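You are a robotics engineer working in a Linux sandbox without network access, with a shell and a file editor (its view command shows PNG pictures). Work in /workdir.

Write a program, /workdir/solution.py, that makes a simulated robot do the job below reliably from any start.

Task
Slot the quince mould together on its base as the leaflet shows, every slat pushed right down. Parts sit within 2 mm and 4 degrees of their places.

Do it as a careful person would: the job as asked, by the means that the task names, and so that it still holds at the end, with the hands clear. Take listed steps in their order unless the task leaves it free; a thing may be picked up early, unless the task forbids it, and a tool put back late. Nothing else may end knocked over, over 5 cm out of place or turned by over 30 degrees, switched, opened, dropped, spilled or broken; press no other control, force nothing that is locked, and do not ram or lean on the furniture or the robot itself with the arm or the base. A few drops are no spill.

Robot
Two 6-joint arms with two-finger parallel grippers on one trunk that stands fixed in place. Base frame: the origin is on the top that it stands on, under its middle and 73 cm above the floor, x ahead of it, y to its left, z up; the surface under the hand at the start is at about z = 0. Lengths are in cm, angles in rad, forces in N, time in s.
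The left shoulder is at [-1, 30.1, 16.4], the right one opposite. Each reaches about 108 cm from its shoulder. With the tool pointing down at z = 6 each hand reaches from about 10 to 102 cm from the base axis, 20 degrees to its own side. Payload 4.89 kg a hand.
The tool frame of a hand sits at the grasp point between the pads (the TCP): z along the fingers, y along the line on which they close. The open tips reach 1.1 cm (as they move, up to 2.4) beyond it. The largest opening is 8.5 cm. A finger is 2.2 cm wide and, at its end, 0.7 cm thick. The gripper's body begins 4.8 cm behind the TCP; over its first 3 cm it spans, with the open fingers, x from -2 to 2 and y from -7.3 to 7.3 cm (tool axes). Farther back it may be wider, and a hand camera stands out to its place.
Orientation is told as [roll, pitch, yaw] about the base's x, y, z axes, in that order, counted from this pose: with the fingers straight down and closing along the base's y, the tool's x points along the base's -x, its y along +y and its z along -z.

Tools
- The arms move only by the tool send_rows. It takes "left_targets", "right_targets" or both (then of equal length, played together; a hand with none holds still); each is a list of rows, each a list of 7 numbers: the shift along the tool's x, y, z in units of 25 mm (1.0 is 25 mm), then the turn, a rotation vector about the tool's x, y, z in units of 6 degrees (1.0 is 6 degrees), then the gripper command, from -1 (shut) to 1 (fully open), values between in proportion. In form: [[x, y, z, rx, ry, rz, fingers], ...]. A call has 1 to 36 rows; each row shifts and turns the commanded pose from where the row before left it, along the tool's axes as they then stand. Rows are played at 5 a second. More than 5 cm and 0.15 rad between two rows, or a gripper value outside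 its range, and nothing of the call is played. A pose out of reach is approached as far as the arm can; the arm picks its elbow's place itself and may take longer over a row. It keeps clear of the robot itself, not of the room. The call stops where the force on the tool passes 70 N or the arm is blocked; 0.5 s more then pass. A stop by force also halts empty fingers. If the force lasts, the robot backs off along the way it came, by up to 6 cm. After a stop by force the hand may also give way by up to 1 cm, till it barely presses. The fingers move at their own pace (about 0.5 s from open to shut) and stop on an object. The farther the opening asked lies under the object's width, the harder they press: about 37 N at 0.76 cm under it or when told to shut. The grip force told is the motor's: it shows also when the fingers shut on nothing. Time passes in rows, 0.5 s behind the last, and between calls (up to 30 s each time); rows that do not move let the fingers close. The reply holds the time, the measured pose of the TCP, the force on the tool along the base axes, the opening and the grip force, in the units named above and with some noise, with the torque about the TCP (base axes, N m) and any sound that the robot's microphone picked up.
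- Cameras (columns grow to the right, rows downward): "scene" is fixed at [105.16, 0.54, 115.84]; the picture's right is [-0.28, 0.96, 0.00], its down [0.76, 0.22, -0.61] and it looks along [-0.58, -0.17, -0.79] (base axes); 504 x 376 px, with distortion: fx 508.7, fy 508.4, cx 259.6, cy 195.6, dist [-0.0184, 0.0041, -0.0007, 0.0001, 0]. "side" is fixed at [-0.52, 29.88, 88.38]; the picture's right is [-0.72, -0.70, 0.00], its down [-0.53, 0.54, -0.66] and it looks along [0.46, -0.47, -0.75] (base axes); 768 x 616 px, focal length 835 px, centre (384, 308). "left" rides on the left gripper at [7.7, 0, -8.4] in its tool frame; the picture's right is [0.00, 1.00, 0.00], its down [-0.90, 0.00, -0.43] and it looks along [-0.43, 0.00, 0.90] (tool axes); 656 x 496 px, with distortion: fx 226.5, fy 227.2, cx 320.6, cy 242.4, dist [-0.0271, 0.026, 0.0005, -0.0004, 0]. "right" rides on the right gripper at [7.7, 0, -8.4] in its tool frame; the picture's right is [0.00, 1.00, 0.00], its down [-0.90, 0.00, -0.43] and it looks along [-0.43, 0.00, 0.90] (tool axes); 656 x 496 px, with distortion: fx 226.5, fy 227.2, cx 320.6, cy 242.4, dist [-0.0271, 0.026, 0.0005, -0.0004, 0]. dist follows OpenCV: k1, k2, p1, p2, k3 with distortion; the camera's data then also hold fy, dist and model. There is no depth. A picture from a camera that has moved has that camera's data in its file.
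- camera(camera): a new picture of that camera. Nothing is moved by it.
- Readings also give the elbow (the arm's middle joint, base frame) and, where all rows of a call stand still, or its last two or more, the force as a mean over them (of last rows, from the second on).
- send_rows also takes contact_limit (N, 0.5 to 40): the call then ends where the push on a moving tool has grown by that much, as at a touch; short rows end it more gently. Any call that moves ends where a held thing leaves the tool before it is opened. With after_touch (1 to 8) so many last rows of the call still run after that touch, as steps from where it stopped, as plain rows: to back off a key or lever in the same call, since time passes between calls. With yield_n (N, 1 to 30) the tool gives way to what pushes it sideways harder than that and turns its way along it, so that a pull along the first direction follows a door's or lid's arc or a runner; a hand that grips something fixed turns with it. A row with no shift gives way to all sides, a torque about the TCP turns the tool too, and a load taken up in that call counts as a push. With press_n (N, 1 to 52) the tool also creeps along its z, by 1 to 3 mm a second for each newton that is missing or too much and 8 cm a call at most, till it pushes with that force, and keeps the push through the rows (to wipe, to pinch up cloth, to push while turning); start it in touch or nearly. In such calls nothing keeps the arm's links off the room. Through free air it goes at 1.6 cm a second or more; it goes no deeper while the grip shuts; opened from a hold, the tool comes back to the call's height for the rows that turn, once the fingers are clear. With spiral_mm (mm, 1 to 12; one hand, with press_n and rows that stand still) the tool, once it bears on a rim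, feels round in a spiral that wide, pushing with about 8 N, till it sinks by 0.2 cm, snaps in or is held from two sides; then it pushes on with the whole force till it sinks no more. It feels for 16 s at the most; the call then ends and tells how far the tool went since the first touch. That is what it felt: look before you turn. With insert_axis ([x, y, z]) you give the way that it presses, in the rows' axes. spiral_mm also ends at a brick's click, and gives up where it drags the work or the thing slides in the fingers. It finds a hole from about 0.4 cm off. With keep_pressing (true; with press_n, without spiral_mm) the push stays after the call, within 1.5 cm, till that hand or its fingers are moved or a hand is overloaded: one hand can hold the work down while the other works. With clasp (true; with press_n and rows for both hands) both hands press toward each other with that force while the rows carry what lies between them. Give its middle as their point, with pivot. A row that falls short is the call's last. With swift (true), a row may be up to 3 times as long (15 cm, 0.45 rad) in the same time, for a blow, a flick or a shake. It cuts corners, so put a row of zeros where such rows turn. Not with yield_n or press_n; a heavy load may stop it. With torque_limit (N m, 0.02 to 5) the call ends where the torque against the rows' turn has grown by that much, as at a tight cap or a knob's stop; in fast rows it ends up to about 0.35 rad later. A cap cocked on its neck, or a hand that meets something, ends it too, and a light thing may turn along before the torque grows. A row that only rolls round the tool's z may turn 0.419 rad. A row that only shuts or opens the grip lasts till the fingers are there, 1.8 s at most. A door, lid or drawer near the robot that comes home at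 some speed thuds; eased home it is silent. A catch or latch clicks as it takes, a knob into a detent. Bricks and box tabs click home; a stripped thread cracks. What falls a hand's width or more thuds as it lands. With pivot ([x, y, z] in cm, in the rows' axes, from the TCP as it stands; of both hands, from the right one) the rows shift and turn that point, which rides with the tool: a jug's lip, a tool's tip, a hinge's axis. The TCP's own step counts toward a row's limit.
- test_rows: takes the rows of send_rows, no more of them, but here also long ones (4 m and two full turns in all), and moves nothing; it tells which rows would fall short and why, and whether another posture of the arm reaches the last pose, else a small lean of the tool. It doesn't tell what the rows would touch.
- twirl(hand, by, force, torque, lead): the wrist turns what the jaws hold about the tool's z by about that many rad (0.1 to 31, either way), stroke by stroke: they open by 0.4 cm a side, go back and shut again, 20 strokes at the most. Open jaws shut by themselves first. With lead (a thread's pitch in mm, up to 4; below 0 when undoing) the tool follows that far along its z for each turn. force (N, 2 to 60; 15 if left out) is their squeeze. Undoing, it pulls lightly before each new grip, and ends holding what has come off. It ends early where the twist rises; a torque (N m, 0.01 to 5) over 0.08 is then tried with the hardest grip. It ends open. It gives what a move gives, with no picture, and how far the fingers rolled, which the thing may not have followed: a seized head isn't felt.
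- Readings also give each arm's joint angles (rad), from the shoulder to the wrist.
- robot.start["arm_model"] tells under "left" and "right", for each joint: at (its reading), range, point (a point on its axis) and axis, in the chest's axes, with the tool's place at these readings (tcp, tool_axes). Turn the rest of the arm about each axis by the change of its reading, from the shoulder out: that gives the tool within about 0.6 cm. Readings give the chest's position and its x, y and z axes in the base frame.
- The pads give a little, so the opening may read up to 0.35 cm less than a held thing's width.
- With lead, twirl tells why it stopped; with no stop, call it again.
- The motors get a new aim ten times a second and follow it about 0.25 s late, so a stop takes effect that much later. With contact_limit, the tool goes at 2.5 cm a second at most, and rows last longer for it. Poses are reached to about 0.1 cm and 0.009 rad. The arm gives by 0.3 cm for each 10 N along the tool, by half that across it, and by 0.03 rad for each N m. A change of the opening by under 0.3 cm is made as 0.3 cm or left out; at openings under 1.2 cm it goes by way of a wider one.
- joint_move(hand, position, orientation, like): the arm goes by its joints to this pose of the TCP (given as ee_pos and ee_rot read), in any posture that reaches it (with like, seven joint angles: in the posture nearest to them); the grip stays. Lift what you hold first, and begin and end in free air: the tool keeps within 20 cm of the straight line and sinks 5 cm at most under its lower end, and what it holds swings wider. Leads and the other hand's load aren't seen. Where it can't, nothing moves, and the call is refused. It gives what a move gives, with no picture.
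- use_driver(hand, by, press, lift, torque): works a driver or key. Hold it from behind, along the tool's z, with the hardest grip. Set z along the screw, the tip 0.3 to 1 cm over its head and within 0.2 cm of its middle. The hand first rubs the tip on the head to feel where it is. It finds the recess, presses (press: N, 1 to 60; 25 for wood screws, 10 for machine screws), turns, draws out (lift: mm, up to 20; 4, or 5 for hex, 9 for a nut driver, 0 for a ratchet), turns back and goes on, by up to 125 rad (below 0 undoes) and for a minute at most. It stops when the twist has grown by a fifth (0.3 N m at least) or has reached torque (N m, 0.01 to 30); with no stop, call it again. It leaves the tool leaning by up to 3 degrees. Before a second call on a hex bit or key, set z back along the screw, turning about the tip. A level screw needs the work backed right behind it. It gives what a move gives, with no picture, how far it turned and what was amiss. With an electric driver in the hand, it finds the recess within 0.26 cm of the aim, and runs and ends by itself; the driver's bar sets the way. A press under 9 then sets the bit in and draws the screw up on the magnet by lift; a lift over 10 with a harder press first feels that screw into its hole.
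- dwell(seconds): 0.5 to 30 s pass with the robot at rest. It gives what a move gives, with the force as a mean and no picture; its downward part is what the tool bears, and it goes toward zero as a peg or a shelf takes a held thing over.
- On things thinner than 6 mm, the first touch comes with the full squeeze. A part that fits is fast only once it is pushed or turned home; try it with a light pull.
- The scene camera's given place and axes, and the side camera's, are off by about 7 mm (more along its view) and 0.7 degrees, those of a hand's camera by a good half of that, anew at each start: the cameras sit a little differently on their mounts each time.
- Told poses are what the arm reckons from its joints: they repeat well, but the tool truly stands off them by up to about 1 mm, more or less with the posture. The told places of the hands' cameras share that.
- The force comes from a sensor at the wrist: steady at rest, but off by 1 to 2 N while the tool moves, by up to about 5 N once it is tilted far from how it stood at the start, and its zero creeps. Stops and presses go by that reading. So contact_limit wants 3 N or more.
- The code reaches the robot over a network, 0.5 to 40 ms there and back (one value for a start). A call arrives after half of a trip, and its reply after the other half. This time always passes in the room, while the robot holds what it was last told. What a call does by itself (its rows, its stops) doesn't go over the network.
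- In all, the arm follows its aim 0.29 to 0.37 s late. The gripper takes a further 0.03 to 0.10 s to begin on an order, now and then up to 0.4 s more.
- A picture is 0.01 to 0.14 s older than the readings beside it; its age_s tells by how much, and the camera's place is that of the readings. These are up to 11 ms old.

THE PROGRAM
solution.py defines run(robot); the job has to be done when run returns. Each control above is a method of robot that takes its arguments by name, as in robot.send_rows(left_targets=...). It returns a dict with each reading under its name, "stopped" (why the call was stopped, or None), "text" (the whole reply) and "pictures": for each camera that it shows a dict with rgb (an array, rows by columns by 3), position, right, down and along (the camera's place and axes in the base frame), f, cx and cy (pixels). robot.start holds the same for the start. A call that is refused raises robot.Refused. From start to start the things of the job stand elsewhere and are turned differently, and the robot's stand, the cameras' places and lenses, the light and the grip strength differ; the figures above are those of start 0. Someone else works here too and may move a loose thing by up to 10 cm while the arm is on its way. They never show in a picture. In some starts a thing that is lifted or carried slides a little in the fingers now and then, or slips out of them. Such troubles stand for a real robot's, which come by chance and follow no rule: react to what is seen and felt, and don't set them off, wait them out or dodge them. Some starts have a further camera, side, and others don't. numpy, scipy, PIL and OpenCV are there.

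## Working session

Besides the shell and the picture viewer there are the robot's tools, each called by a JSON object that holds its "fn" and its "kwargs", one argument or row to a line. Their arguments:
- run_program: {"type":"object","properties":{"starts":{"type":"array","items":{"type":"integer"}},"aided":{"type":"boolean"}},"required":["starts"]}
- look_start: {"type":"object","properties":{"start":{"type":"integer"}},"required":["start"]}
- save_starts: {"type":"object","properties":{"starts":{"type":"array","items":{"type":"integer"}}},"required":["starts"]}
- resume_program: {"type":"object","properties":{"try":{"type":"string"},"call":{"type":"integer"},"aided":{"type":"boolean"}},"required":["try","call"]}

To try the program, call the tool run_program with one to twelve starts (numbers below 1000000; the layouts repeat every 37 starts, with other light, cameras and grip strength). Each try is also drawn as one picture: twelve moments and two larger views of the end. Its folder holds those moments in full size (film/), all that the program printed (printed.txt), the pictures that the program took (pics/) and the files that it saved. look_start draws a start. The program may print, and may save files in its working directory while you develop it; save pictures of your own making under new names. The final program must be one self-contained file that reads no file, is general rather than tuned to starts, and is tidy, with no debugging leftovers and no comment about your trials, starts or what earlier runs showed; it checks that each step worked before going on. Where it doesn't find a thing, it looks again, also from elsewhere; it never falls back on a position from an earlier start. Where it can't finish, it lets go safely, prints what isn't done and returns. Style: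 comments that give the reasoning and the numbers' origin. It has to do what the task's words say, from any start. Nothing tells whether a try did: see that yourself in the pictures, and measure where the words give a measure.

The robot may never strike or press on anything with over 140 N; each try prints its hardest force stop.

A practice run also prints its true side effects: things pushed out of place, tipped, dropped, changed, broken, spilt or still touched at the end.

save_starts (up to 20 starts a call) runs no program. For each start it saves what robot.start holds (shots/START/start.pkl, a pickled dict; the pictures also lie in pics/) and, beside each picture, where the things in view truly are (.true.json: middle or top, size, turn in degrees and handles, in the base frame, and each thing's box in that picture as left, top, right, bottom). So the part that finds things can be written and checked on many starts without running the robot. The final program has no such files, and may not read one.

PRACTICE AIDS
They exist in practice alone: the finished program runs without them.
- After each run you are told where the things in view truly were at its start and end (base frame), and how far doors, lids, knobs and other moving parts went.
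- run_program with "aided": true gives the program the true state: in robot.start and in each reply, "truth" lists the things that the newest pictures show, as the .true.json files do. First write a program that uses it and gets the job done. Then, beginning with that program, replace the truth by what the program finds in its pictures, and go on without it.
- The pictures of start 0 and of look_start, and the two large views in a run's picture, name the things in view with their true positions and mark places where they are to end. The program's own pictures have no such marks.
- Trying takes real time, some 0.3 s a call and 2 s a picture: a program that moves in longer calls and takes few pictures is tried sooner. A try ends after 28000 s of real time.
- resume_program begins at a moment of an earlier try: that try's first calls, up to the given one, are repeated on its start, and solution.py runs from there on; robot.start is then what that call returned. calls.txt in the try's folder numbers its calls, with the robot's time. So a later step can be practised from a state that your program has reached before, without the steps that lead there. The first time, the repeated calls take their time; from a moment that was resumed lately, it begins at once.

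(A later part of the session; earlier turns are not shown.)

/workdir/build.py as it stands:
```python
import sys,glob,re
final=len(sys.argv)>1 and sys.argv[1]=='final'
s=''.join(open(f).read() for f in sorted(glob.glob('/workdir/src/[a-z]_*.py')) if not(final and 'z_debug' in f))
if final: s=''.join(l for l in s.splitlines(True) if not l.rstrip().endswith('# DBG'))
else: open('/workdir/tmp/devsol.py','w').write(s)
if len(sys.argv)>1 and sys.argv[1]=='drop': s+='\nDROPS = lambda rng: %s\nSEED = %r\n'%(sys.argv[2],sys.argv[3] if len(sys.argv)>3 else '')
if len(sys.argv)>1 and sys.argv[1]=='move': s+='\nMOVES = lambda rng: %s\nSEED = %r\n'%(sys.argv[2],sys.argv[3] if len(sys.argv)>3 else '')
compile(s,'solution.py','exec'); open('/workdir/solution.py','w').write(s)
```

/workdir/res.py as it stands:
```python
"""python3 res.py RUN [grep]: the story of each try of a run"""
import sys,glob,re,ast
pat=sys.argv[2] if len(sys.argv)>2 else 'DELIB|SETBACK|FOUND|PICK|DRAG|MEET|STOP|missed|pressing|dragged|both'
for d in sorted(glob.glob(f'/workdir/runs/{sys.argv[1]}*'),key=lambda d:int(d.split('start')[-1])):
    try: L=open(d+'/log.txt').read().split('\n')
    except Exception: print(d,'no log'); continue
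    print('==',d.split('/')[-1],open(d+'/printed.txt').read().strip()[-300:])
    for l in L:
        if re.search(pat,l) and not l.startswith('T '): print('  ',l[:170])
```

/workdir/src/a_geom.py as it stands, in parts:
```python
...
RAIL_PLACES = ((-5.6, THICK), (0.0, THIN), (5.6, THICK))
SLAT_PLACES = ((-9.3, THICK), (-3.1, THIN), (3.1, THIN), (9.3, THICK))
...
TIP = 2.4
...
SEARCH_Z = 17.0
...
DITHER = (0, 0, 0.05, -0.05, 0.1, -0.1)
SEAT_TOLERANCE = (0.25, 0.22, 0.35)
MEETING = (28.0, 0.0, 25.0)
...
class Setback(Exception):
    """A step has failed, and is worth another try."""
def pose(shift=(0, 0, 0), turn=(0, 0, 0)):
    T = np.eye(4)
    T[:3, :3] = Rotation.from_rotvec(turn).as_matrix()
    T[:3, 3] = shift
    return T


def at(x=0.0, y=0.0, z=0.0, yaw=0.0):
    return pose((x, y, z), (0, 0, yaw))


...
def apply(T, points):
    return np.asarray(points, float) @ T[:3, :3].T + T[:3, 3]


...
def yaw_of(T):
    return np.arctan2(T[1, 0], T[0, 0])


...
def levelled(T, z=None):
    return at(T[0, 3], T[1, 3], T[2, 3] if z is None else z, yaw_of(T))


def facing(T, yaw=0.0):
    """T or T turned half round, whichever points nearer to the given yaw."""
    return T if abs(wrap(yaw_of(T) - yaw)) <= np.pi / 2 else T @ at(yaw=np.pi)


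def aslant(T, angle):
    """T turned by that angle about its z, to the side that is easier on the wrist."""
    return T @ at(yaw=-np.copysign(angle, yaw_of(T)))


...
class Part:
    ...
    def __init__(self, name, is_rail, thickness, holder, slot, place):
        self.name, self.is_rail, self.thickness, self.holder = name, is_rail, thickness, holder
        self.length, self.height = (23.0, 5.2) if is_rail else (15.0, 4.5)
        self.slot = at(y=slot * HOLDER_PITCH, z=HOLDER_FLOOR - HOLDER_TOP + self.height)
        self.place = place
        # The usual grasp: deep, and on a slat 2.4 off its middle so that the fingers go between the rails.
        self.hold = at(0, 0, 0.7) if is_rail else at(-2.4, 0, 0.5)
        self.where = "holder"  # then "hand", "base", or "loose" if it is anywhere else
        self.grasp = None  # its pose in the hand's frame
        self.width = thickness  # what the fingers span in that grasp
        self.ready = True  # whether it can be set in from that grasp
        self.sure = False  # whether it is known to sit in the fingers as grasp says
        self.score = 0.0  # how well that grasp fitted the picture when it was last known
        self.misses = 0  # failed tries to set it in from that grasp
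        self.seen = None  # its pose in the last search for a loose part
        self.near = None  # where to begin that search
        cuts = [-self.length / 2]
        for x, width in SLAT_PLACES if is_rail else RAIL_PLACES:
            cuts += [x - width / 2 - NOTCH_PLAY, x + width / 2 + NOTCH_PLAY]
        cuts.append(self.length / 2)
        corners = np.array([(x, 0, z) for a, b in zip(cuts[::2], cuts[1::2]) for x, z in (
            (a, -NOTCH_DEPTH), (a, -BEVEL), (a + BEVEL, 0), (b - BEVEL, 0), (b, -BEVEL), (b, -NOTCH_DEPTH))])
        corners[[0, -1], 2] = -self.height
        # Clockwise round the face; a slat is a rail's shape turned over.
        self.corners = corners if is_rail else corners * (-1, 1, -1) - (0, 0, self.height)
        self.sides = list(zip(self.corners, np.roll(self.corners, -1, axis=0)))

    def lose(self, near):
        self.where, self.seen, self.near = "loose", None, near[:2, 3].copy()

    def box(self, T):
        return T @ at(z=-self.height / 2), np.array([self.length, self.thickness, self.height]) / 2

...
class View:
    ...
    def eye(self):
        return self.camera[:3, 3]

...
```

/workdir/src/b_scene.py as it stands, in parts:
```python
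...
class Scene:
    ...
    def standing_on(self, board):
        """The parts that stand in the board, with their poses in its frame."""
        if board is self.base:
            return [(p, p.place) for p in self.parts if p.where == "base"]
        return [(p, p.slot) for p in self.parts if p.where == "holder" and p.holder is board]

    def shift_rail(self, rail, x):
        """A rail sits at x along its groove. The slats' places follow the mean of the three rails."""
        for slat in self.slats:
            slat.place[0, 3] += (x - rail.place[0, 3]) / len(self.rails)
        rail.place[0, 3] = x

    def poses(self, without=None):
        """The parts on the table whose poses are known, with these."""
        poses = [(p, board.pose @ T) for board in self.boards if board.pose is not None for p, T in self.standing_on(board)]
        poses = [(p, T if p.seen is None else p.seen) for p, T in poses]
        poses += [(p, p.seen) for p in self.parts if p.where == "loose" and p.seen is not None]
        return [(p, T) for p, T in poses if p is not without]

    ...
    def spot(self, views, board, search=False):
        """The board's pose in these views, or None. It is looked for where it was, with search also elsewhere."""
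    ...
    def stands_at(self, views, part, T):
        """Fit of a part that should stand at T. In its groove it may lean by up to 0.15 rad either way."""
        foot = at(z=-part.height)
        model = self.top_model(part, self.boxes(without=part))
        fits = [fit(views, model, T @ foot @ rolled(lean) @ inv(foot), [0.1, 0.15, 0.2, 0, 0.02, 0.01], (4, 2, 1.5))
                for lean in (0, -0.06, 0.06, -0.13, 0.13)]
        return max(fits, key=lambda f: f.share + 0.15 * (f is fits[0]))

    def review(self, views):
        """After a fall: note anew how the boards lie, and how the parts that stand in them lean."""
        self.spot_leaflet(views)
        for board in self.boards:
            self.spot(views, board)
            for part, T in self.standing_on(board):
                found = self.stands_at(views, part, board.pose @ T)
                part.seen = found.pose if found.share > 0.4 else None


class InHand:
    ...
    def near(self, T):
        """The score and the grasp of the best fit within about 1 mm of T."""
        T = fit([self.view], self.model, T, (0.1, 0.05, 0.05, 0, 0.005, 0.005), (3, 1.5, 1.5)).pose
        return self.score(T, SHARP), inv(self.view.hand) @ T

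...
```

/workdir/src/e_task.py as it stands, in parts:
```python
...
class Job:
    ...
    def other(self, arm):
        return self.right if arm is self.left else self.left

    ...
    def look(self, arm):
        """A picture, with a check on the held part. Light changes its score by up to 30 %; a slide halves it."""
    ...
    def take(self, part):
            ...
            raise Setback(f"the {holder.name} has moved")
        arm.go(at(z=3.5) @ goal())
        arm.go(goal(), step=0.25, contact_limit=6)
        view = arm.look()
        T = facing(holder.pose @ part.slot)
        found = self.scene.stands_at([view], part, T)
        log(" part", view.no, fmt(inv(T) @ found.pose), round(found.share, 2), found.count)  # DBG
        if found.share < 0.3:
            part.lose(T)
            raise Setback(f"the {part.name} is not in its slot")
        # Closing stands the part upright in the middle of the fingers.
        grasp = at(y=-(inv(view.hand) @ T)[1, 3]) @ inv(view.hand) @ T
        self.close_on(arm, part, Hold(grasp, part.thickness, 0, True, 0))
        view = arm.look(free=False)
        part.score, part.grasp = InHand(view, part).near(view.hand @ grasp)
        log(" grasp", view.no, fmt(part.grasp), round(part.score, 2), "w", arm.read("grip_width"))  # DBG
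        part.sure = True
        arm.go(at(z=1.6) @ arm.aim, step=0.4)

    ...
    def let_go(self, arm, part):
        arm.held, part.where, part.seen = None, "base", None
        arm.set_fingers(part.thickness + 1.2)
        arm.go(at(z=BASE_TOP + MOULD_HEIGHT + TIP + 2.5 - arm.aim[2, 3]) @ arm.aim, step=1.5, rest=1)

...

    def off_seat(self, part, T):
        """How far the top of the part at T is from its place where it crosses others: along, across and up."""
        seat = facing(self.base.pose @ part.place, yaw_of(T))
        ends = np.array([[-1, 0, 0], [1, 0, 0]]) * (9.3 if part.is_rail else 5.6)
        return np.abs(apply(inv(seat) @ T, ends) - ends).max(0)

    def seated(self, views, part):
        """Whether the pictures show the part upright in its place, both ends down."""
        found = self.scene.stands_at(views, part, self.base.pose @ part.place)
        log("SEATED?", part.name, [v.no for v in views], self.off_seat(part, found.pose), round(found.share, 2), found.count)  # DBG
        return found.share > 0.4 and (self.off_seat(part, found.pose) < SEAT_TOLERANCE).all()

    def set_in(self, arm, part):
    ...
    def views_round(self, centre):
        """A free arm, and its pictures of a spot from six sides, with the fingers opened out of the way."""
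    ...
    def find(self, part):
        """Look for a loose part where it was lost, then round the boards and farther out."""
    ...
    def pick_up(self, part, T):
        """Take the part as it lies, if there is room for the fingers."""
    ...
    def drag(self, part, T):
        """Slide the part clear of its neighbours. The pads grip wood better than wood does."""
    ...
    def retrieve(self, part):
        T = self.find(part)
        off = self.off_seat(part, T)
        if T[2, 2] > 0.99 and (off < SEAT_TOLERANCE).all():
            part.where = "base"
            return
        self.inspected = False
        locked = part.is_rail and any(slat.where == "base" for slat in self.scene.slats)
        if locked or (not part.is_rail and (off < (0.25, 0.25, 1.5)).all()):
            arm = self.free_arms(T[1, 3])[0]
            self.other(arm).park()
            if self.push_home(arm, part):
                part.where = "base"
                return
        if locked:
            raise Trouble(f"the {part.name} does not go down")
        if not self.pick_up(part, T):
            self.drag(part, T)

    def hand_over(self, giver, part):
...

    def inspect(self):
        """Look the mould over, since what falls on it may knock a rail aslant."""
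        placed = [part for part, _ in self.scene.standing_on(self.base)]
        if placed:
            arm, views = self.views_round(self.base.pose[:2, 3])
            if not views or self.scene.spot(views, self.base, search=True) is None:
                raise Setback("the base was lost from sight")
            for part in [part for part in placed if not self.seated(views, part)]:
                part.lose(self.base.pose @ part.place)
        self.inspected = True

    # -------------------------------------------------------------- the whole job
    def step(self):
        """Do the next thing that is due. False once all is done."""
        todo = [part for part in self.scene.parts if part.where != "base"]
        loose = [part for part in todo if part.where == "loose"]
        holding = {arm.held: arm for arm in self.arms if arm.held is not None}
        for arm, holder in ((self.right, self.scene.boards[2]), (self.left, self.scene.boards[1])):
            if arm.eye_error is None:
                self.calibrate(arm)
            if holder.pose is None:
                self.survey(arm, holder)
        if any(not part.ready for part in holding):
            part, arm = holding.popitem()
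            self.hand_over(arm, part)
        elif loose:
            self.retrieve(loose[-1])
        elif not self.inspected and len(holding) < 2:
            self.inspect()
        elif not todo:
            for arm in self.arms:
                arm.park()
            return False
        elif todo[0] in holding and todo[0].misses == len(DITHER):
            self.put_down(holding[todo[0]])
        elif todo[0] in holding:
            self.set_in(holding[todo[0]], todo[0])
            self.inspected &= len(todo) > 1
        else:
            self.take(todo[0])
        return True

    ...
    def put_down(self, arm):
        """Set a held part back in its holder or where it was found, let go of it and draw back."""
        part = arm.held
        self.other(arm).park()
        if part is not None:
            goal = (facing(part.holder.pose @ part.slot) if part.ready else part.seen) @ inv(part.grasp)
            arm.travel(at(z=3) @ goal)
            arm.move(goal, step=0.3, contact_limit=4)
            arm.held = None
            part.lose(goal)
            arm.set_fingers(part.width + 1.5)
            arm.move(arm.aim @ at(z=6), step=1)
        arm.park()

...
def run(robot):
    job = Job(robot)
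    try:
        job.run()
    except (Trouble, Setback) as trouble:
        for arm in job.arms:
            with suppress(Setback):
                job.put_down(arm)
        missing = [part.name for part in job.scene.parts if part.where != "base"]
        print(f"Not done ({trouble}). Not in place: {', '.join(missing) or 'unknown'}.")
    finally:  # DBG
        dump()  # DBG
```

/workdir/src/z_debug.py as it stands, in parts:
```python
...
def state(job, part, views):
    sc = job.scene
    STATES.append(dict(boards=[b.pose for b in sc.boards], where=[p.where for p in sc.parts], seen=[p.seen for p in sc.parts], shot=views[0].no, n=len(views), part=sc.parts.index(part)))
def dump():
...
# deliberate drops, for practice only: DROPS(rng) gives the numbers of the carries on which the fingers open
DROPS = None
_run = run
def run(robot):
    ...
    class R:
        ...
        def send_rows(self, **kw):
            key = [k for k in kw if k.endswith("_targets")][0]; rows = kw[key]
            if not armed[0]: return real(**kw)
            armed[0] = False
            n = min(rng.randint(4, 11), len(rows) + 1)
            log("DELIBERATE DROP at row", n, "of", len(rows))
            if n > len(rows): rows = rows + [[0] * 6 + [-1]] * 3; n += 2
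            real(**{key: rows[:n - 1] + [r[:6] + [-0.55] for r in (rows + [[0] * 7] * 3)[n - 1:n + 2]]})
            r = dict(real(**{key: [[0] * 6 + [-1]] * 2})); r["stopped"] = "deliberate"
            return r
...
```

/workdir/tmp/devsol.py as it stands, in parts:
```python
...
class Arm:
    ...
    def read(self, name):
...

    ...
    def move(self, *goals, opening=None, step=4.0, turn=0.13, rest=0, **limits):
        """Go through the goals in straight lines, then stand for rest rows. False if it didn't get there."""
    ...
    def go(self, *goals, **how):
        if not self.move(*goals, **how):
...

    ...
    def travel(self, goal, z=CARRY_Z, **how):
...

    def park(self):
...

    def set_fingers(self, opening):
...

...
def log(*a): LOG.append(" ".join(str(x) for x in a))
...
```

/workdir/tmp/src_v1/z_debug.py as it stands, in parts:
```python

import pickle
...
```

```bash
cd /workdir; python3 res.py 030 'DELIB|SETBACK|FOUND|PICK|DRAG|MEET|missed|FEEL' | sed 's/np.float64//g; s/\[[0-9, ]*\] //' | cut -c1-135 | head -150
```

```text
== 030_start11 
   DELIBERATE DROP at row 5 of 13
   SETBACK Setback('the first end slat slipped out of the fingers')
   FOUND first end slat (32.02 -24.29 2.27 | -0.7 -0.2 -5.9) 0.142
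   PICK right roll 0 (2.40 0.00 -0.46 | 0.0 0.0 0.0) at (34.40 -24.52 4.06 | -0.7 -0.2 -5.9) 2.8 -0.11
   FEEL first end slat 61 was (-2.42 0.02 0.47 | -0.0 -0.1 0.1) level (-2.42 0.02 0.52 | 0.2 0.1 0.1) [0.8 0.3 1.4]
== 030_start12 
   DELIBERATE DROP at row 6 of 12
   SETBACK Setback('the second side rail slipped out of the fingers')
   FOUND second side rail (36.28 10.00 2.31 | 90.3 0.0 21.5) 0.231
   PICK left roll -1 (6.20 1.61 -2.60 | -90.0 0.0 0.0) at (42.05 12.26 3.92 | 0.3 0.0 21.5) 7.0 1.72
   MEET left (34.20 1.14 26.14 | -45.0 0.0 0.0) taker roll 0 (0.00 0.00 -0.66 | 0.0 0.0 0.0) (28.00 -1.37 26.37 | 45.0 0.0 0.0)
   FEEL second side rail 48 was (0.06 0.05 0.65 | -0.0 -0.2 0.2) level (0.06 0.05 0.54 | -0.1 -0.2 0.2) [0.2 0.4 1.3]
== 030_start13 Not done (the first side rail was not found). Not in place: middle rail, first side rail, second side rail, first thin s
   DELIBERATE DROP at row 11 of 13
   SETBACK Setback('the first thin slat slipped out of the fingers')
   FOUND first thin slat (33.81 -8.03 7.80 | -61.1 4.8 -2.0) 0.116
   PICK right roll 1 (-2.40 -0.58 -2.25 | 90.0 0.0 0.0) at (31.46 -8.23 8.51 | 28.9 4.8 -2.0) 6.3 1.42
   MEET right (25.60 -0.41 25.41 | 45.0 0.0 0.0) taker roll 0 (2.40 0.00 -0.47 | 0.0 0.0 0.0) (30.40 1.26 26.26 | -45.0 0.0 0.0)
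   FOUND second side rail (38.91 -7.37 4.49 | -10.3 -0.2 -87.8) 0.101
   PICK right roll 0 (0.00 0.00 -0.66 | 0.0 0.0 0.0) at (39.26 -7.35 6.40 | 10.3 0.2 92.2) 2.8 0.25
== 030_start14 
   DELIBERATE DROP at row 10 of 16
   SETBACK Setback('the second side rail slipped out of the fingers')
   FOUND second side rail (36.32 3.27 3.10 | -91.9 -0.1 111.7) 0.134
   PICK left roll -1 (-7.30 0.96 -2.60 | -90.0 0.0 0.0) at (33.60 10.04 4.07 | 1.9 0.1 -68.3) 7.0 1.63
   MEET left (20.70 0.68 25.68 | -45.0 0.0 0.0) taker roll 0 (0.00 0.00 -0.66 | 0.0 0.0 0.0) (28.00 -1.37 26.37 | 45.0 0.0 0.0)
   FOUND middle rail (32.60 -6.42 4.39 | 10.5 -0.1 -87.6) 0.044
   FOUND middle rail (65.87 19.75 2.14 | -48.0 1.2 89.1) 0.028
   FOUND middle rail (32.62 -6.47 4.38 | -11.0 -0.0 92.4) 0.048
   PICK left roll 0 (0.00 0.00 -0.67 | 0.0 0.0 0.0) at (32.25 -6.48 6.27 | 11.0 0.0 -87.6) 2.4 0.32
   FEEL middle rail 64 was (0.00 0.04 0.73 | 0.0 -0.1 -0.1) level (0.00 0.04 0.74 | 0.1 -0.1 -0.1) [0.4 0.3 1.1]
   FEEL second side rail 78 was (-0.04 0.05 0.51 | 0.0 -0.2 -0.1) level (-0.04 0.05 0.44 | 0.1 -0.2 -0.1) [ 0.4 -0.7  0.1]
== 030_start15 
   DELIBERATE DROP at row 5 of 13
   SETBACK Setback('the second side rail slipped out of the fingers')
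   FOUND second side rail (31.58 11.84 2.33 | 90.7 -0.1 -20.9) 0.162
   PICK left roll -1 (6.20 1.61 -2.60 | -90.0 0.0 0.0) at (37.37 9.61 3.95 | 0.7 -0.1 -20.9) 7.0 1.73
   MEET left (34.20 1.14 26.14 | -45.0 0.0 0.0) taker roll 0 (0.00 0.00 -0.66 | 0.0 0.0 0.0) (28.00 -1.37 26.37 | 45.0 0.0 0.0)
   FEEL second side rail 44 was (-0.02 0.01 0.63 | -0.0 0.2 -0.1) level (-0.02 0.01 0.79 | 0.2 0.3 -0.1) [-0.5  0.3  1.1]
== 030_start16 
   DELIBERATE DROP at row 11 of 15
   SETBACK Setback('the middle rail slipped out of the fingers')
   FOUND middle rail (27.43 -7.63 5.18 | 0.5 -0.2 -70.2) 0.103
   PICK right roll 0 (0.00 0.00 -0.67 | 0.0 0.0 0.0) at (27.42 -7.63 7.11 | 0.5 -0.2 -70.2) 2.4 0.15
   FEEL middle rail 23 was (-0.01 0.01 0.64 | 0.0 -0.1 -0.1) level (-0.01 0.01 0.60 | -0.1 -0.1 -0.1) [-0.7  0.7  1.5]
== 030_start17 
   FEEL first end slat 49 was (-2.41 0.02 0.47 | 0.0 -0.2 0.1) level (-2.41 0.02 0.44 | -0.2 -0.2 0.1) [ 0.  -0.6  1. ]
   DELIBERATE DROP at row 4 of 14
   SETBACK Setback('the second end slat slipped out of the fingers')
   FOUND second end slat (33.43 -49.96 0.50 | 90.4 0.1 177.5) 0.129
   FOUND second end slat (33.41 -49.96 0.48 | 90.4 0.0 177.5) 0.265
   PICK right roll 1 (-2.40 -1.73 -2.25 | 90.0 0.0 0.0) at (31.01 -49.85 2.21 | -0.4 -0.0 -2.5) 5.2 1.92
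   MEET right (25.60 -1.22 26.22 | 45.0 0.0 0.0) taker roll 0 (2.40 0.00 -0.46 | 0.0 0.0 0.0) (30.40 1.27 26.27 | -45.0 0.0 0.0)
   FEEL second end slat 80 was (-2.36 0.01 0.49 | -0.0 -0.1 0.0) level (-2.36 0.01 0.48 | 0.3 0.4 0.0) [0.2 0.4 1.4]
== 030_start18 
   DELIBERATE DROP at row 9 of 16
   SETBACK Setback('the second end slat slipped out of the fingers')
   FOUND second end slat (28.89 -28.32 2.22 | 89.5 -0.2 -0.9) 0.141
   FOUND second end slat (28.89 -28.26 2.33 | -90.6 -0.0 179.0) 0.177
   DRAG right (28.89 -28.27 5.23 | 0.0 0.0 -1.0) [-0.044 -2.5    0.   ]
   FOUND second end slat (28.96 -30.56 2.31 | 90.6 -0.3 -3.2) 0.188
   PICK left roll -1 (2.40 1.73 -2.25 | -90.0 0.0 0.0) at (31.34 -30.71 4.06 | 0.6 -0.3 -3.2) 6.3 2.17
   MEET left (30.40 1.22 26.22 | -45.0 0.0 0.0) taker roll 0 (-2.40 0.00 -0.46 | 0.0 0.0 0.0) (25.60 -1.27 26.27 | 45.0 0.0 0.0)
   FEEL second end slat 83 was (2.34 0.00 0.45 | -0.0 -0.0 0.0) level (2.34 0.00 0.45 | 0.3 -0.1 0.0) [ 0.6 -0.8  0.5]
== 030_start19 
   DELIBERATE DROP at row 11 of 16
   SETBACK Setback('the second side rail slipped out of the fingers')
   FOUND second side rail (29.44 4.59 3.07 | -92.4 3.3 52.5) 0.216
   FOUND second side rail (29.42 4.59 3.04 | -92.3 3.3 52.5) 0.246
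   PICK right roll 1 (-6.20 -1.46 -2.60 | 90.0 0.0 0.0) at (25.66 -0.22 4.86 | -2.3 3.3 52.5) 7.0 1.81
   MEET right (21.80 -1.03 26.03 | 45.0 0.0 0.0) taker roll 0 (0.00 0.00 -0.66 | 0.0 0.0 0.0) (28.00 1.37 26.37 | -45.0 0.0 0.0)
   FEEL second side rail 53 was (0.02 0.01 0.55 | 0.0 -0.5 -0.2) level (0.02 0.01 0.52 | 0.1 -0.7 -0.2) [0.8 0.9 1.5]
== 030_start20 
   SETBACK Setback('the middle rail slipped out of the fingers')
   FOUND middle rail (31.21 14.07 2.76 | 70.4 -0.2 7.3) 0.089
   DRAG left (31.20 14.17 5.44 | 0.0 0.0 7.3) [-6.943 -0.891  0.   ]
   FOUND middle rail (30.82 14.24 2.05 | 89.6 -0.0 7.7) 0.107
   DRAG left (30.82 14.25 4.75 | 0.0 0.0 7.7) [-6.938 -0.932  0.   ]
   FOUND middle rail (23.96 13.36 2.02 | -91.3 0.5 -172.4) 0.147
   PICK left roll -1 (-7.30 0.46 -2.60 | -90.0 0.0 0.0) at (16.72 12.39 2.42 | 1.3 -0.5 7.6) 7.0 1.18
   MEET left (20.70 0.33 25.33 | -45.0 0.0 0.0) taker roll 0 (0.00 0.00 -0.67 | 0.0 0.0 0.0) (28.00 -1.37 26.37 | 45.0 0.0 0.0)
   FEEL middle rail 39 was (0.01 0.01 0.62 | -0.0 -0.0 0.1) level (0.01 0.01 0.59 | 0.1 -0.1 0.1) [ 0.3 -0.6  1.9]
   FEEL first side rail 48 was (0.09 0.03 0.57 | 0.0 -0.5 -0.1) level (0.09 0.03 0.15 | 0.1 -0.1 -0.1) [ 0.4 -0.5  0.8]
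   FEEL first thin slat 63 was (-2.42 0.00 0.48 | 0.2 0.1 -0.0) level (-2.42 0.00 -0.40 | 0.1 0.0 -0.0) [ 0.2 -0.4  1.5]
   DELIBERATE DROP at row 5 of 12
   SETBACK Setback('the second thin slat slipped out of the fingers')
   FOUND second thin slat (31.92 -35.83 4.05 | 1.0 0.3 -176.9) 0.107
   FOUND second thin slat (31.94 -35.79 4.01 | -0.1 -0.0 -177.0) 0.102
   PICK right roll 0 (2.40 0.00 -0.47 | 0.0 0.0 0.0) at (34.31 -35.67 5.85 | -1.0 -0.3 3.1) 2.4 -0.17
   FEEL second thin slat 91 was (-2.38 0.01 0.41 | 0.0 0.1 0.1) level (-2.38 0.01 0.52 | -0.3 -0.4 0.1) [ 0.4 -0.1  1.1]
```

View /workdir/runs/030_start13/film.png

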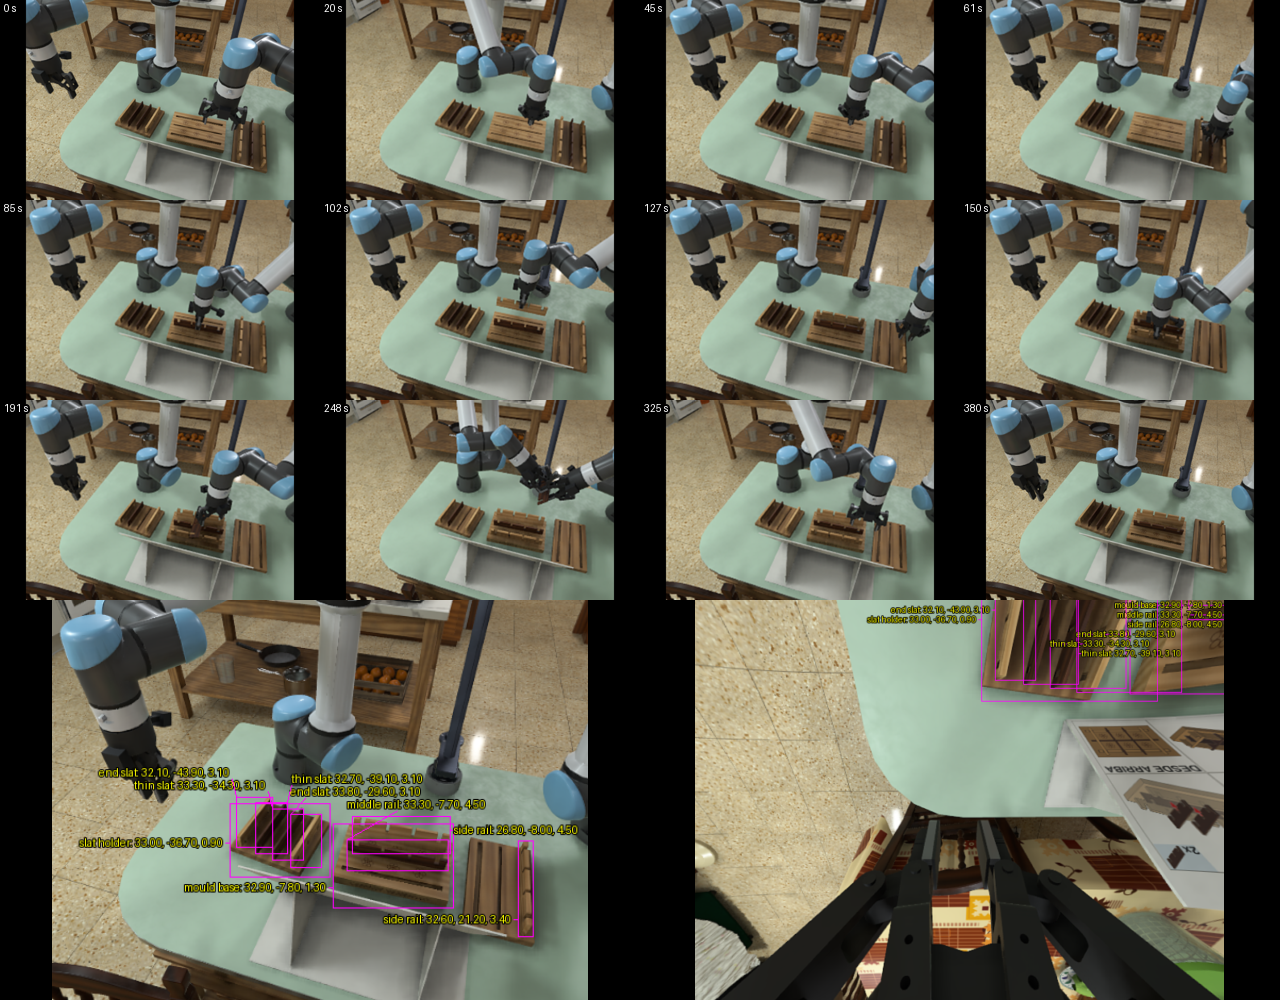

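```bash
cd /workdir && grep -h "SEATED" runs/030_start13/log.txt runs/030_start14/log.txt | sed 's/\[[0-9, ]*, [0-9]*\]/multi/' | cut -c1-120; grep -h "SEATED" runs/030*/log.txt runs/025*/log.txt | python3 -c "
import sys,re,numpy as np
np.set_printoptions(precision=2,suppress=True)
A={}
for l in sys.stdin:
    m=re.search(r'SEATED\? (.*?) \[(.*?)\] \[(.*?)\] (\S+) (\d+)',l)
    A.setdefault(('rail' in m[1],',' in m[2]),[]).append([*map(float,m[3].split()),float(m[4])])
for k,v in A.items(): print(k,len(v)); print(np.percentile(v,(0,3,50,97,100),axis=0))"
```

```text
SEATED? middle rail [19] [0.005 0.081 0.065] 0.88 146
SEATED? first side rail [28] [0.015 0.055 0.095] 0.87 183
SEATED? second side rail [34] [0.008 0.055 0.057] 0.89 195
SEATED? middle rail multi [0.006 0.907 0.07 ] 0.85 890
SEATED? first side rail multi [0.043 0.145 0.032] 0.3 525
SEATED? second side rail multi [0.008 0.928 0.003] 0.89 1133
SEATED? middle rail [17] [0.029 0.009 0.129] 0.59 106
SEATED? first side rail [25] [0.004 0.049 0.011] 0.83 182
SEATED? middle rail multi [0.048 0.017 0.131] 0.23 277
SEATED? first side rail multi [0.004 0.043 0.025] 0.67 892
SEATED? middle rail [70] [0.002 0.034 0.052] 0.65 121
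SEATED? middle rail multi [0.014 0.044 0.079] 0.62 667
SEATED? first side rail multi [0.    0.041 0.015] 0.71 900
SEATED? second side rail [86] [0.016 0.018 0.036] 0.96 221
SEATED? middle rail multi [0.031 0.007 0.07 ] 0.59 571
SEATED? first side rail multi [0.045 0.05  0.031] 0.59 726
SEATED? second side rail multi [0.044 0.078 0.059] 0.62 739
SEATED? first thin slat multi [0.079 0.126 0.102] 0.71 475
SEATED? second thin slat multi [0.057 0.031 0.07 ] 0.61 457
SEATED? first end slat multi [0.023 0.056 0.066] 0.72 502
SEATED? second end slat multi [0.01  0.018 0.041] 0.81 560
(True, False) 49
[[0.   0.   0.01 0.59]
 [0.   0.01 0.01 0.67]
 [0.01 0.03 0.05 0.88]
 [0.03 0.07 0.1  0.97]
 [0.03 0.08 0.13 0.97]]
(True, True) 75
[[0.   0.   0.   0.23]
 [0.   0.01 0.01 0.52]
 [0.01 0.04 0.03 0.71]
 [0.06 0.15 0.07 0.89]
 [0.07 0.93 0.13 0.92]]
(False, True) 72
[[0.   0.   0.   0.61]
 [0.   0.01 0.01 0.71]
 [0.03 0.03 0.04 0.85]
 [0.08 0.08 0.1  0.95]
 [0.08 0.13 0.1  0.98]]
```

```bash
cd /workdir && python3 - <<'EOF'
import sys; sys.path.insert(0,'tmp'); from sub import sub
sub('b_scene.py','it may lean by up to 0.15 rad either way','it may lean by up to 0.18 rad either way')
sub('b_scene.py','for lean in (0, -0.06, 0.06, -0.13, 0.13)]','for lean in (0, -0.06, 0.06, -0.12, 0.12, -0.18, 0.18)]')
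sub('e_task.py','''    def off_seat(self, part, T):
        """How far the top of the part at T is from its place where it crosses others: along, across and up."""
        seat = facing(self.base.pose @ part.place, yaw_of(T))
        ends = np.array([[-1, 0, 0], [1, 0, 0]]) * (9.3 if part.is_rail else 5.6)
        return np.abs(apply(inv(seat) @ T, ends) - ends).max(0)

    def seated(self, views, part):
        """Whether the pictures show the part upright in its place, both ends down."""
        found = self.scene.stands_at(views, part, self.base.pose @ part.place)
        log("SEATED?", part.name, [v.no for v in views], self.off_seat(part, found.pose), round(found.share, 2), found.count)  # DBG
        return found.share > 0.4 and (self.off_seat(part, found.pose) < SEAT_TOLERANCE).all()
''','''    def seated(self, views, part, tolerance=SEATED):
        """Whether the pictures show the part upright in its place, both ends down."""
        seat = self.base.pose @ part.place
        found = self.scene.stands_at(views, part, seat)
        log("SEATED?", part.name, [v.no for v in views], np.abs(apply(inv(seat) @ found.pose, [0, 0, 0])), round(found.share, 2), found.count)  # DBG
        return found.share > 0.4 and part.within(found.pose, seat, tolerance)
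''')
sub('a_geom.py','SEAT_TOLERANCE = (0.25, 0.22, 0.35)','SEATED = (0.25, 0.22, 0.35)\nLEANING = (0.25, 1.1, 0.35)\nPROUD = (0.25, 0.25, 1.5)')
sub('a_geom.py','''    def box(self, T):
        return T @ at(z=-self.height / 2)''','''    def within(self, T, seat, tolerance):
        """Whether at T its top is that near to the seat (along, across and up), out to its last notches."""
        ends = np.array([[-1, 0, 0], [1, 0, 0]]) * (SLAT_PLACES if self.is_rail else RAIL_PLACES)[-1][0]
        off = apply(inv(facing(seat, yaw_of(T))) @ T, ends) - ends
        return T[2, 2] > 0.9 and (np.abs(off) < tolerance).all()

    def box(self, T):
        return T @ at(z=-self.height / 2)''')
sub('e_task.py','''        T = self.find(part)
        off = self.off_seat(part, T)
        if T[2, 2] > 0.99 and (off < SEAT_TOLERANCE).all():
            part.where = "base"
            return
        self.inspected = False
        locked = part.is_rail and any(slat.where == "base" for slat in self.scene.slats)
        if locked or (not part.is_rail and (off < (0.25, 0.25, 1.5)).all()):
''','''        T, seat = self.find(part), self.base.pose @ part.place
        if part.within(T, seat, SEATED):
            part.where = "base"
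            return
        if part.within(T, part.holder.pose @ part.slot, LEANING) and part.misses == 0:
            part.where = "holder"
            return
        self.inspected = False
        locked = part.is_rail and self.scene.rails_locked()
        if locked or (not part.is_rail and part.within(T, seat, PROUD)):
''')
sub('b_scene.py','''    def shift_rail(self, rail, x):''','''    def rails_locked(self):
        return any(slat.where == "base" for slat in self.slats)

    def shift_rail(self, rail, x):''')
sub('e_task.py','''    def inspect(self):
        """Look the mould over, since what falls on it may knock a rail aslant."""
        placed = [part for part, _ in self.scene.standing_on(self.base)]
        if placed:
            arm, views = self.views_round(self.base.pose[:2, 3])
            if not views or self.scene.spot(views, self.base, search=True) is None:
                raise Setback("the base was lost from sight")
            for part in [part for part in placed if not self.seated(views, part)]:
                part.lose(self.base.pose @ part.place)
        self.inspected = True
''','''    def straighten(self, arm, rail):
        """Stand a rail that leans in its groove upright, by closing the fingers on it. True if it then is."""
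        goal = facing(self.base.pose @ rail.place) @ inv(rail.hold)
        arm.travel(at(z=5) @ goal, opening=rail.thickness + 2.6)
        arm.look()
        arm.go(at(z=3.5) @ goal)
        arm.go(goal, step=0.25, contact_limit=6)
        arm.set_fingers(0)
        log("STRAIGHTEN", rail.name, arm.read("grip_width"), arm.read("wrist_force"))  # DBG
        self.let_go(arm, rail)
        return self.seated([arm.look()], rail)

    def inspect(self):
        """Look the mould over, since what falls on it may knock a rail aslant."""
        placed = [part for part, _ in self.scene.standing_on(self.base)]
        if placed:
            arm, views = self.views_round(self.base.pose[:2, 3])
            if not views or self.scene.spot(views, self.base, search=True) is None:
                raise Setback("the base was lost from sight")
            self.scene.review(views)
            for part in [part for part in placed if not self.seated(views, part)]:
                leans = part.is_rail and not self.scene.rails_locked() and self.seated(views, part, LEANING)
                if not (leans and self.straighten(arm, part)):
                    part.lose(self.base.pose @ part.place)
        self.inspected = True
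''')
sub('e_task.py','''        elif loose:
            self.retrieve(loose[-1])
        elif not self.inspected and len(holding) < 2:
            self.inspect()
        elif not todo:
            for arm in self.arms:
                arm.park()
            return False
        elif todo[0] in holding and todo[0].misses == len(DITHER):
            self.put_down(holding[todo[0]])
        elif todo[0] in holding:
            self.set_in(holding[todo[0]], todo[0])
            self.inspected &= len(todo) > 1
        else:
            self.take(todo[0])
''','''        elif loose and len(holding) < 2:
            self.retrieve(loose[-1])
        elif not self.inspected and len(holding) < 2:
            self.inspect()
        elif not todo:
            for arm in self.arms:
                arm.park()
            return False
        elif due and due[0].misses < len(DITHER):
            self.set_in(holding[due[0]], due[0])
            self.inspected &= len(todo) > 1
        elif due or len(holding) == 2:
            self.put_down(holding[(due or list(holding))[0]])
        else:
            self.take(todo[0])
''')
sub('e_task.py','''        for arm, holder in ((self.right''','''        due = [part for part in todo if part in holding and (part is todo[0] or part.is_rail)]
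        for arm, holder in ((self.right''')
sub('e_task.py','''        if not self.pick_up(part, T):
            self.drag(part, T)
''','''        if self.pick_up(part, T):
            return
        busy = [arm for arm in self.arms if arm.held is not None]
        if busy:  # It takes both hands to turn a part upright.
            self.put_down(busy[0])
            self.pick_up(part, T)
        else:
            self.drag(part, T)
''')
EOF
grep -n "SEAT_TOL\|off_seat" src/*.py
```

```text
(no output)
```

```bash
cd /workdir && python3 - <<'EOF'
import sys; sys.path.insert(0,'tmp'); from sub import sub
sub('e_task.py','''            self.scene.review(views)
            for part in [part''','''            for part in [part''')
sub('e_task.py','''        if part.within(T, part.holder.pose @ part.slot, LEANING) and part.misses == 0:''','''        if part is not self.scene.todo()[0] and part.within(T, part.holder.pose @ part.slot, LEANING):''')
sub('e_task.py','''        todo = [part for part in self.scene.parts if part.where != "base"]
''','''        todo = self.scene.todo()
''')
sub('e_task.py','''[part.name for part in job.scene.parts if part.where != "base"]''','''[part.name for part in job.scene.todo()]''')
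sub('b_scene.py','''    def rails_locked(self):''','''    def todo(self):
        return [part for part in self.parts if part.where != "base"]

    def rails_locked(self):''')
sub('b_scene.py','''        poses = [(p, board.pose @ T) for board in self.boards if board.pose is not None for p, T in self.standing_on(board)]
        poses = [(p, T if p.seen is None else p.seen) for p, T in poses]
''','''        poses = [(p, board.pose @ T @ p.lean) for board in self.boards if board.pose is not None
                 for p, T in self.standing_on(board)]
''')
sub('b_scene.py','''                part.seen = found.pose if found.share > 0.4 else None
''','''                part.lean = inv(board.pose @ T) @ found.pose if found.share > 0.4 else np.eye(4)
''')
sub('a_geom.py','''        self.seen = None  # its pose in the last search for a loose part
''','''        self.lean = np.eye(4)  # how it stands off upright in its slot or groove
        self.seen = None  # its pose when it was last seen loose
''')
sub('a_geom.py','''        self.where, self.seen, self.near = "loose", None, near[:2, 3].copy()''','''        self.where, self.lean, self.seen, self.near = "loose", np.eye(4), None, near[:2, 3].copy()''')
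sub('e_task.py','''        arm.held, part.where, part.seen = None, "base", None''','''        arm.held, part.where, part.lean = None, "base", np.eye(4)''')
sub('e_task.py','''            goal = (facing(part.holder.pose @ part.slot) if part.ready else part.seen) @ inv(part.grasp)
''','''            T = facing(part.holder.pose @ part.slot) if part.ready else part.seen
            goal = T @ inv(part.grasp)
''')
sub('e_task.py','''            part.lose(goal)
''','''            part.lose(T)
            part.seen = T
''')
sub('z_debug.py','seen=[p.seen for p in sc.parts]','seen=[p.seen for p in sc.parts], lean=[p.lean for p in sc.parts]')
EOF
sed -n '/def put_down/,/def run/p' src/e_task.py
```

```text
    def put_down(self, arm):
        """Set a held part back in its holder or where it was found, let go of it and draw back."""
        part = arm.held
        self.other(arm).park()
        if part is not None:
            T = facing(part.holder.pose @ part.slot) if part.ready else part.seen
            goal = T @ inv(part.grasp)
            arm.travel(at(z=3) @ goal)
            arm.move(goal, step=0.3, contact_limit=4)
            arm.held = None
            part.lose(T)
            part.seen = T
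            arm.set_fingers(part.width + 1.5)
            arm.move(arm.aim @ at(z=6), step=1)
        arm.park()

    def run(self):
```

```bash
cd /workdir && python3 - <<'EOF'
import sys; sys.path.insert(0,'tmp'); from sub import sub
sub('e_task.py','''        """Set a held part back in its holder or where it was found, let go of it and draw back."""
        part = arm.held
        self.other(arm).park()
        if part is not None:
            T = facing(part.holder.pose @ part.slot) if part.ready else part.seen
            goal = T @ inv(part.grasp)
            arm.travel(at(z=3) @ goal)
            arm.move(goal, step=0.3, contact_limit=4)
            arm.held = None
            part.lose(T)
            part.seen = T
''','''        """Lower a held part till it touches, let go of it and draw back.

        It goes back into its slot if it is held upright, else to where it was found.
        """
        part = arm.held
        self.other(arm).park()
        if part is not None:
            if part.ready:
                goal = facing(part.holder.pose @ part.slot) @ inv(part.grasp)
            else:
                goal = facing(levelled(part.seen, TIP)) @ at(-part.grasp[0, 3])
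            arm.travel(at(z=SEARCH_Z - goal[2, 3]) @ goal)
            arm.look()
            arm.move(at(z=-0.2) @ goal, step=0.3, contact_limit=5)
            arm.held = None
            part.lose(arm.aim)
            part.seen = arm.aim @ part.grasp
''')
sub('a_geom.py','''self.where, self.lean, self.seen, self.near = "loose", np.eye(4), None, near[:2, 3].copy()''','''self.where, self.lean, self.seen, self.near = "loose", np.eye(4), None, near[:2, 3].copy()''')
EOF
python3 build.py drop "[rng.randrange(7)]" c6a; grep -n "DELIB" -B3 runs/030_start13/log.txt | grep -v "^.*T " | cut -c1-100
```

```text
115- part 36 (0.03 0.00 0.05 | -0.0 0.6 -0.0) 0.78 88
117- grasp 37 (-2.42 0.03 0.44 | 0.1 0.0 0.0) 0.77 w 0.61
118:DELIBERATE DROP at row 11 of 13
```

```bash
cd /workdir && sed -i 's/rng.randint(4, 11)/rng.randint(*ROWS)/; s/^DROPS = None/DROPS = None\nROWS = (4, 11)/' src/z_debug.py && python3 - <<'EOF'
s=open('build.py').read()
s=s.replace("if len(sys.argv)>1 and sys.argv[1]=='move'","if len(sys.argv)>4 and sys.argv[1]=='drop': s+='ROWS = %s\\n'%sys.argv[4]\nif len(sys.argv)>1 and sys.argv[1]=='move'")
open('build.py','w').write(s)
EOF
python3 build.py drop "[rng.choice([2,3,3,3])]" c6b "(10,13)"; tail -3 solution.py
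```

```text
DROPS = lambda rng: [rng.choice([2,3,3,3])]
SEED = 'c6b'
ROWS = (10,13)
```

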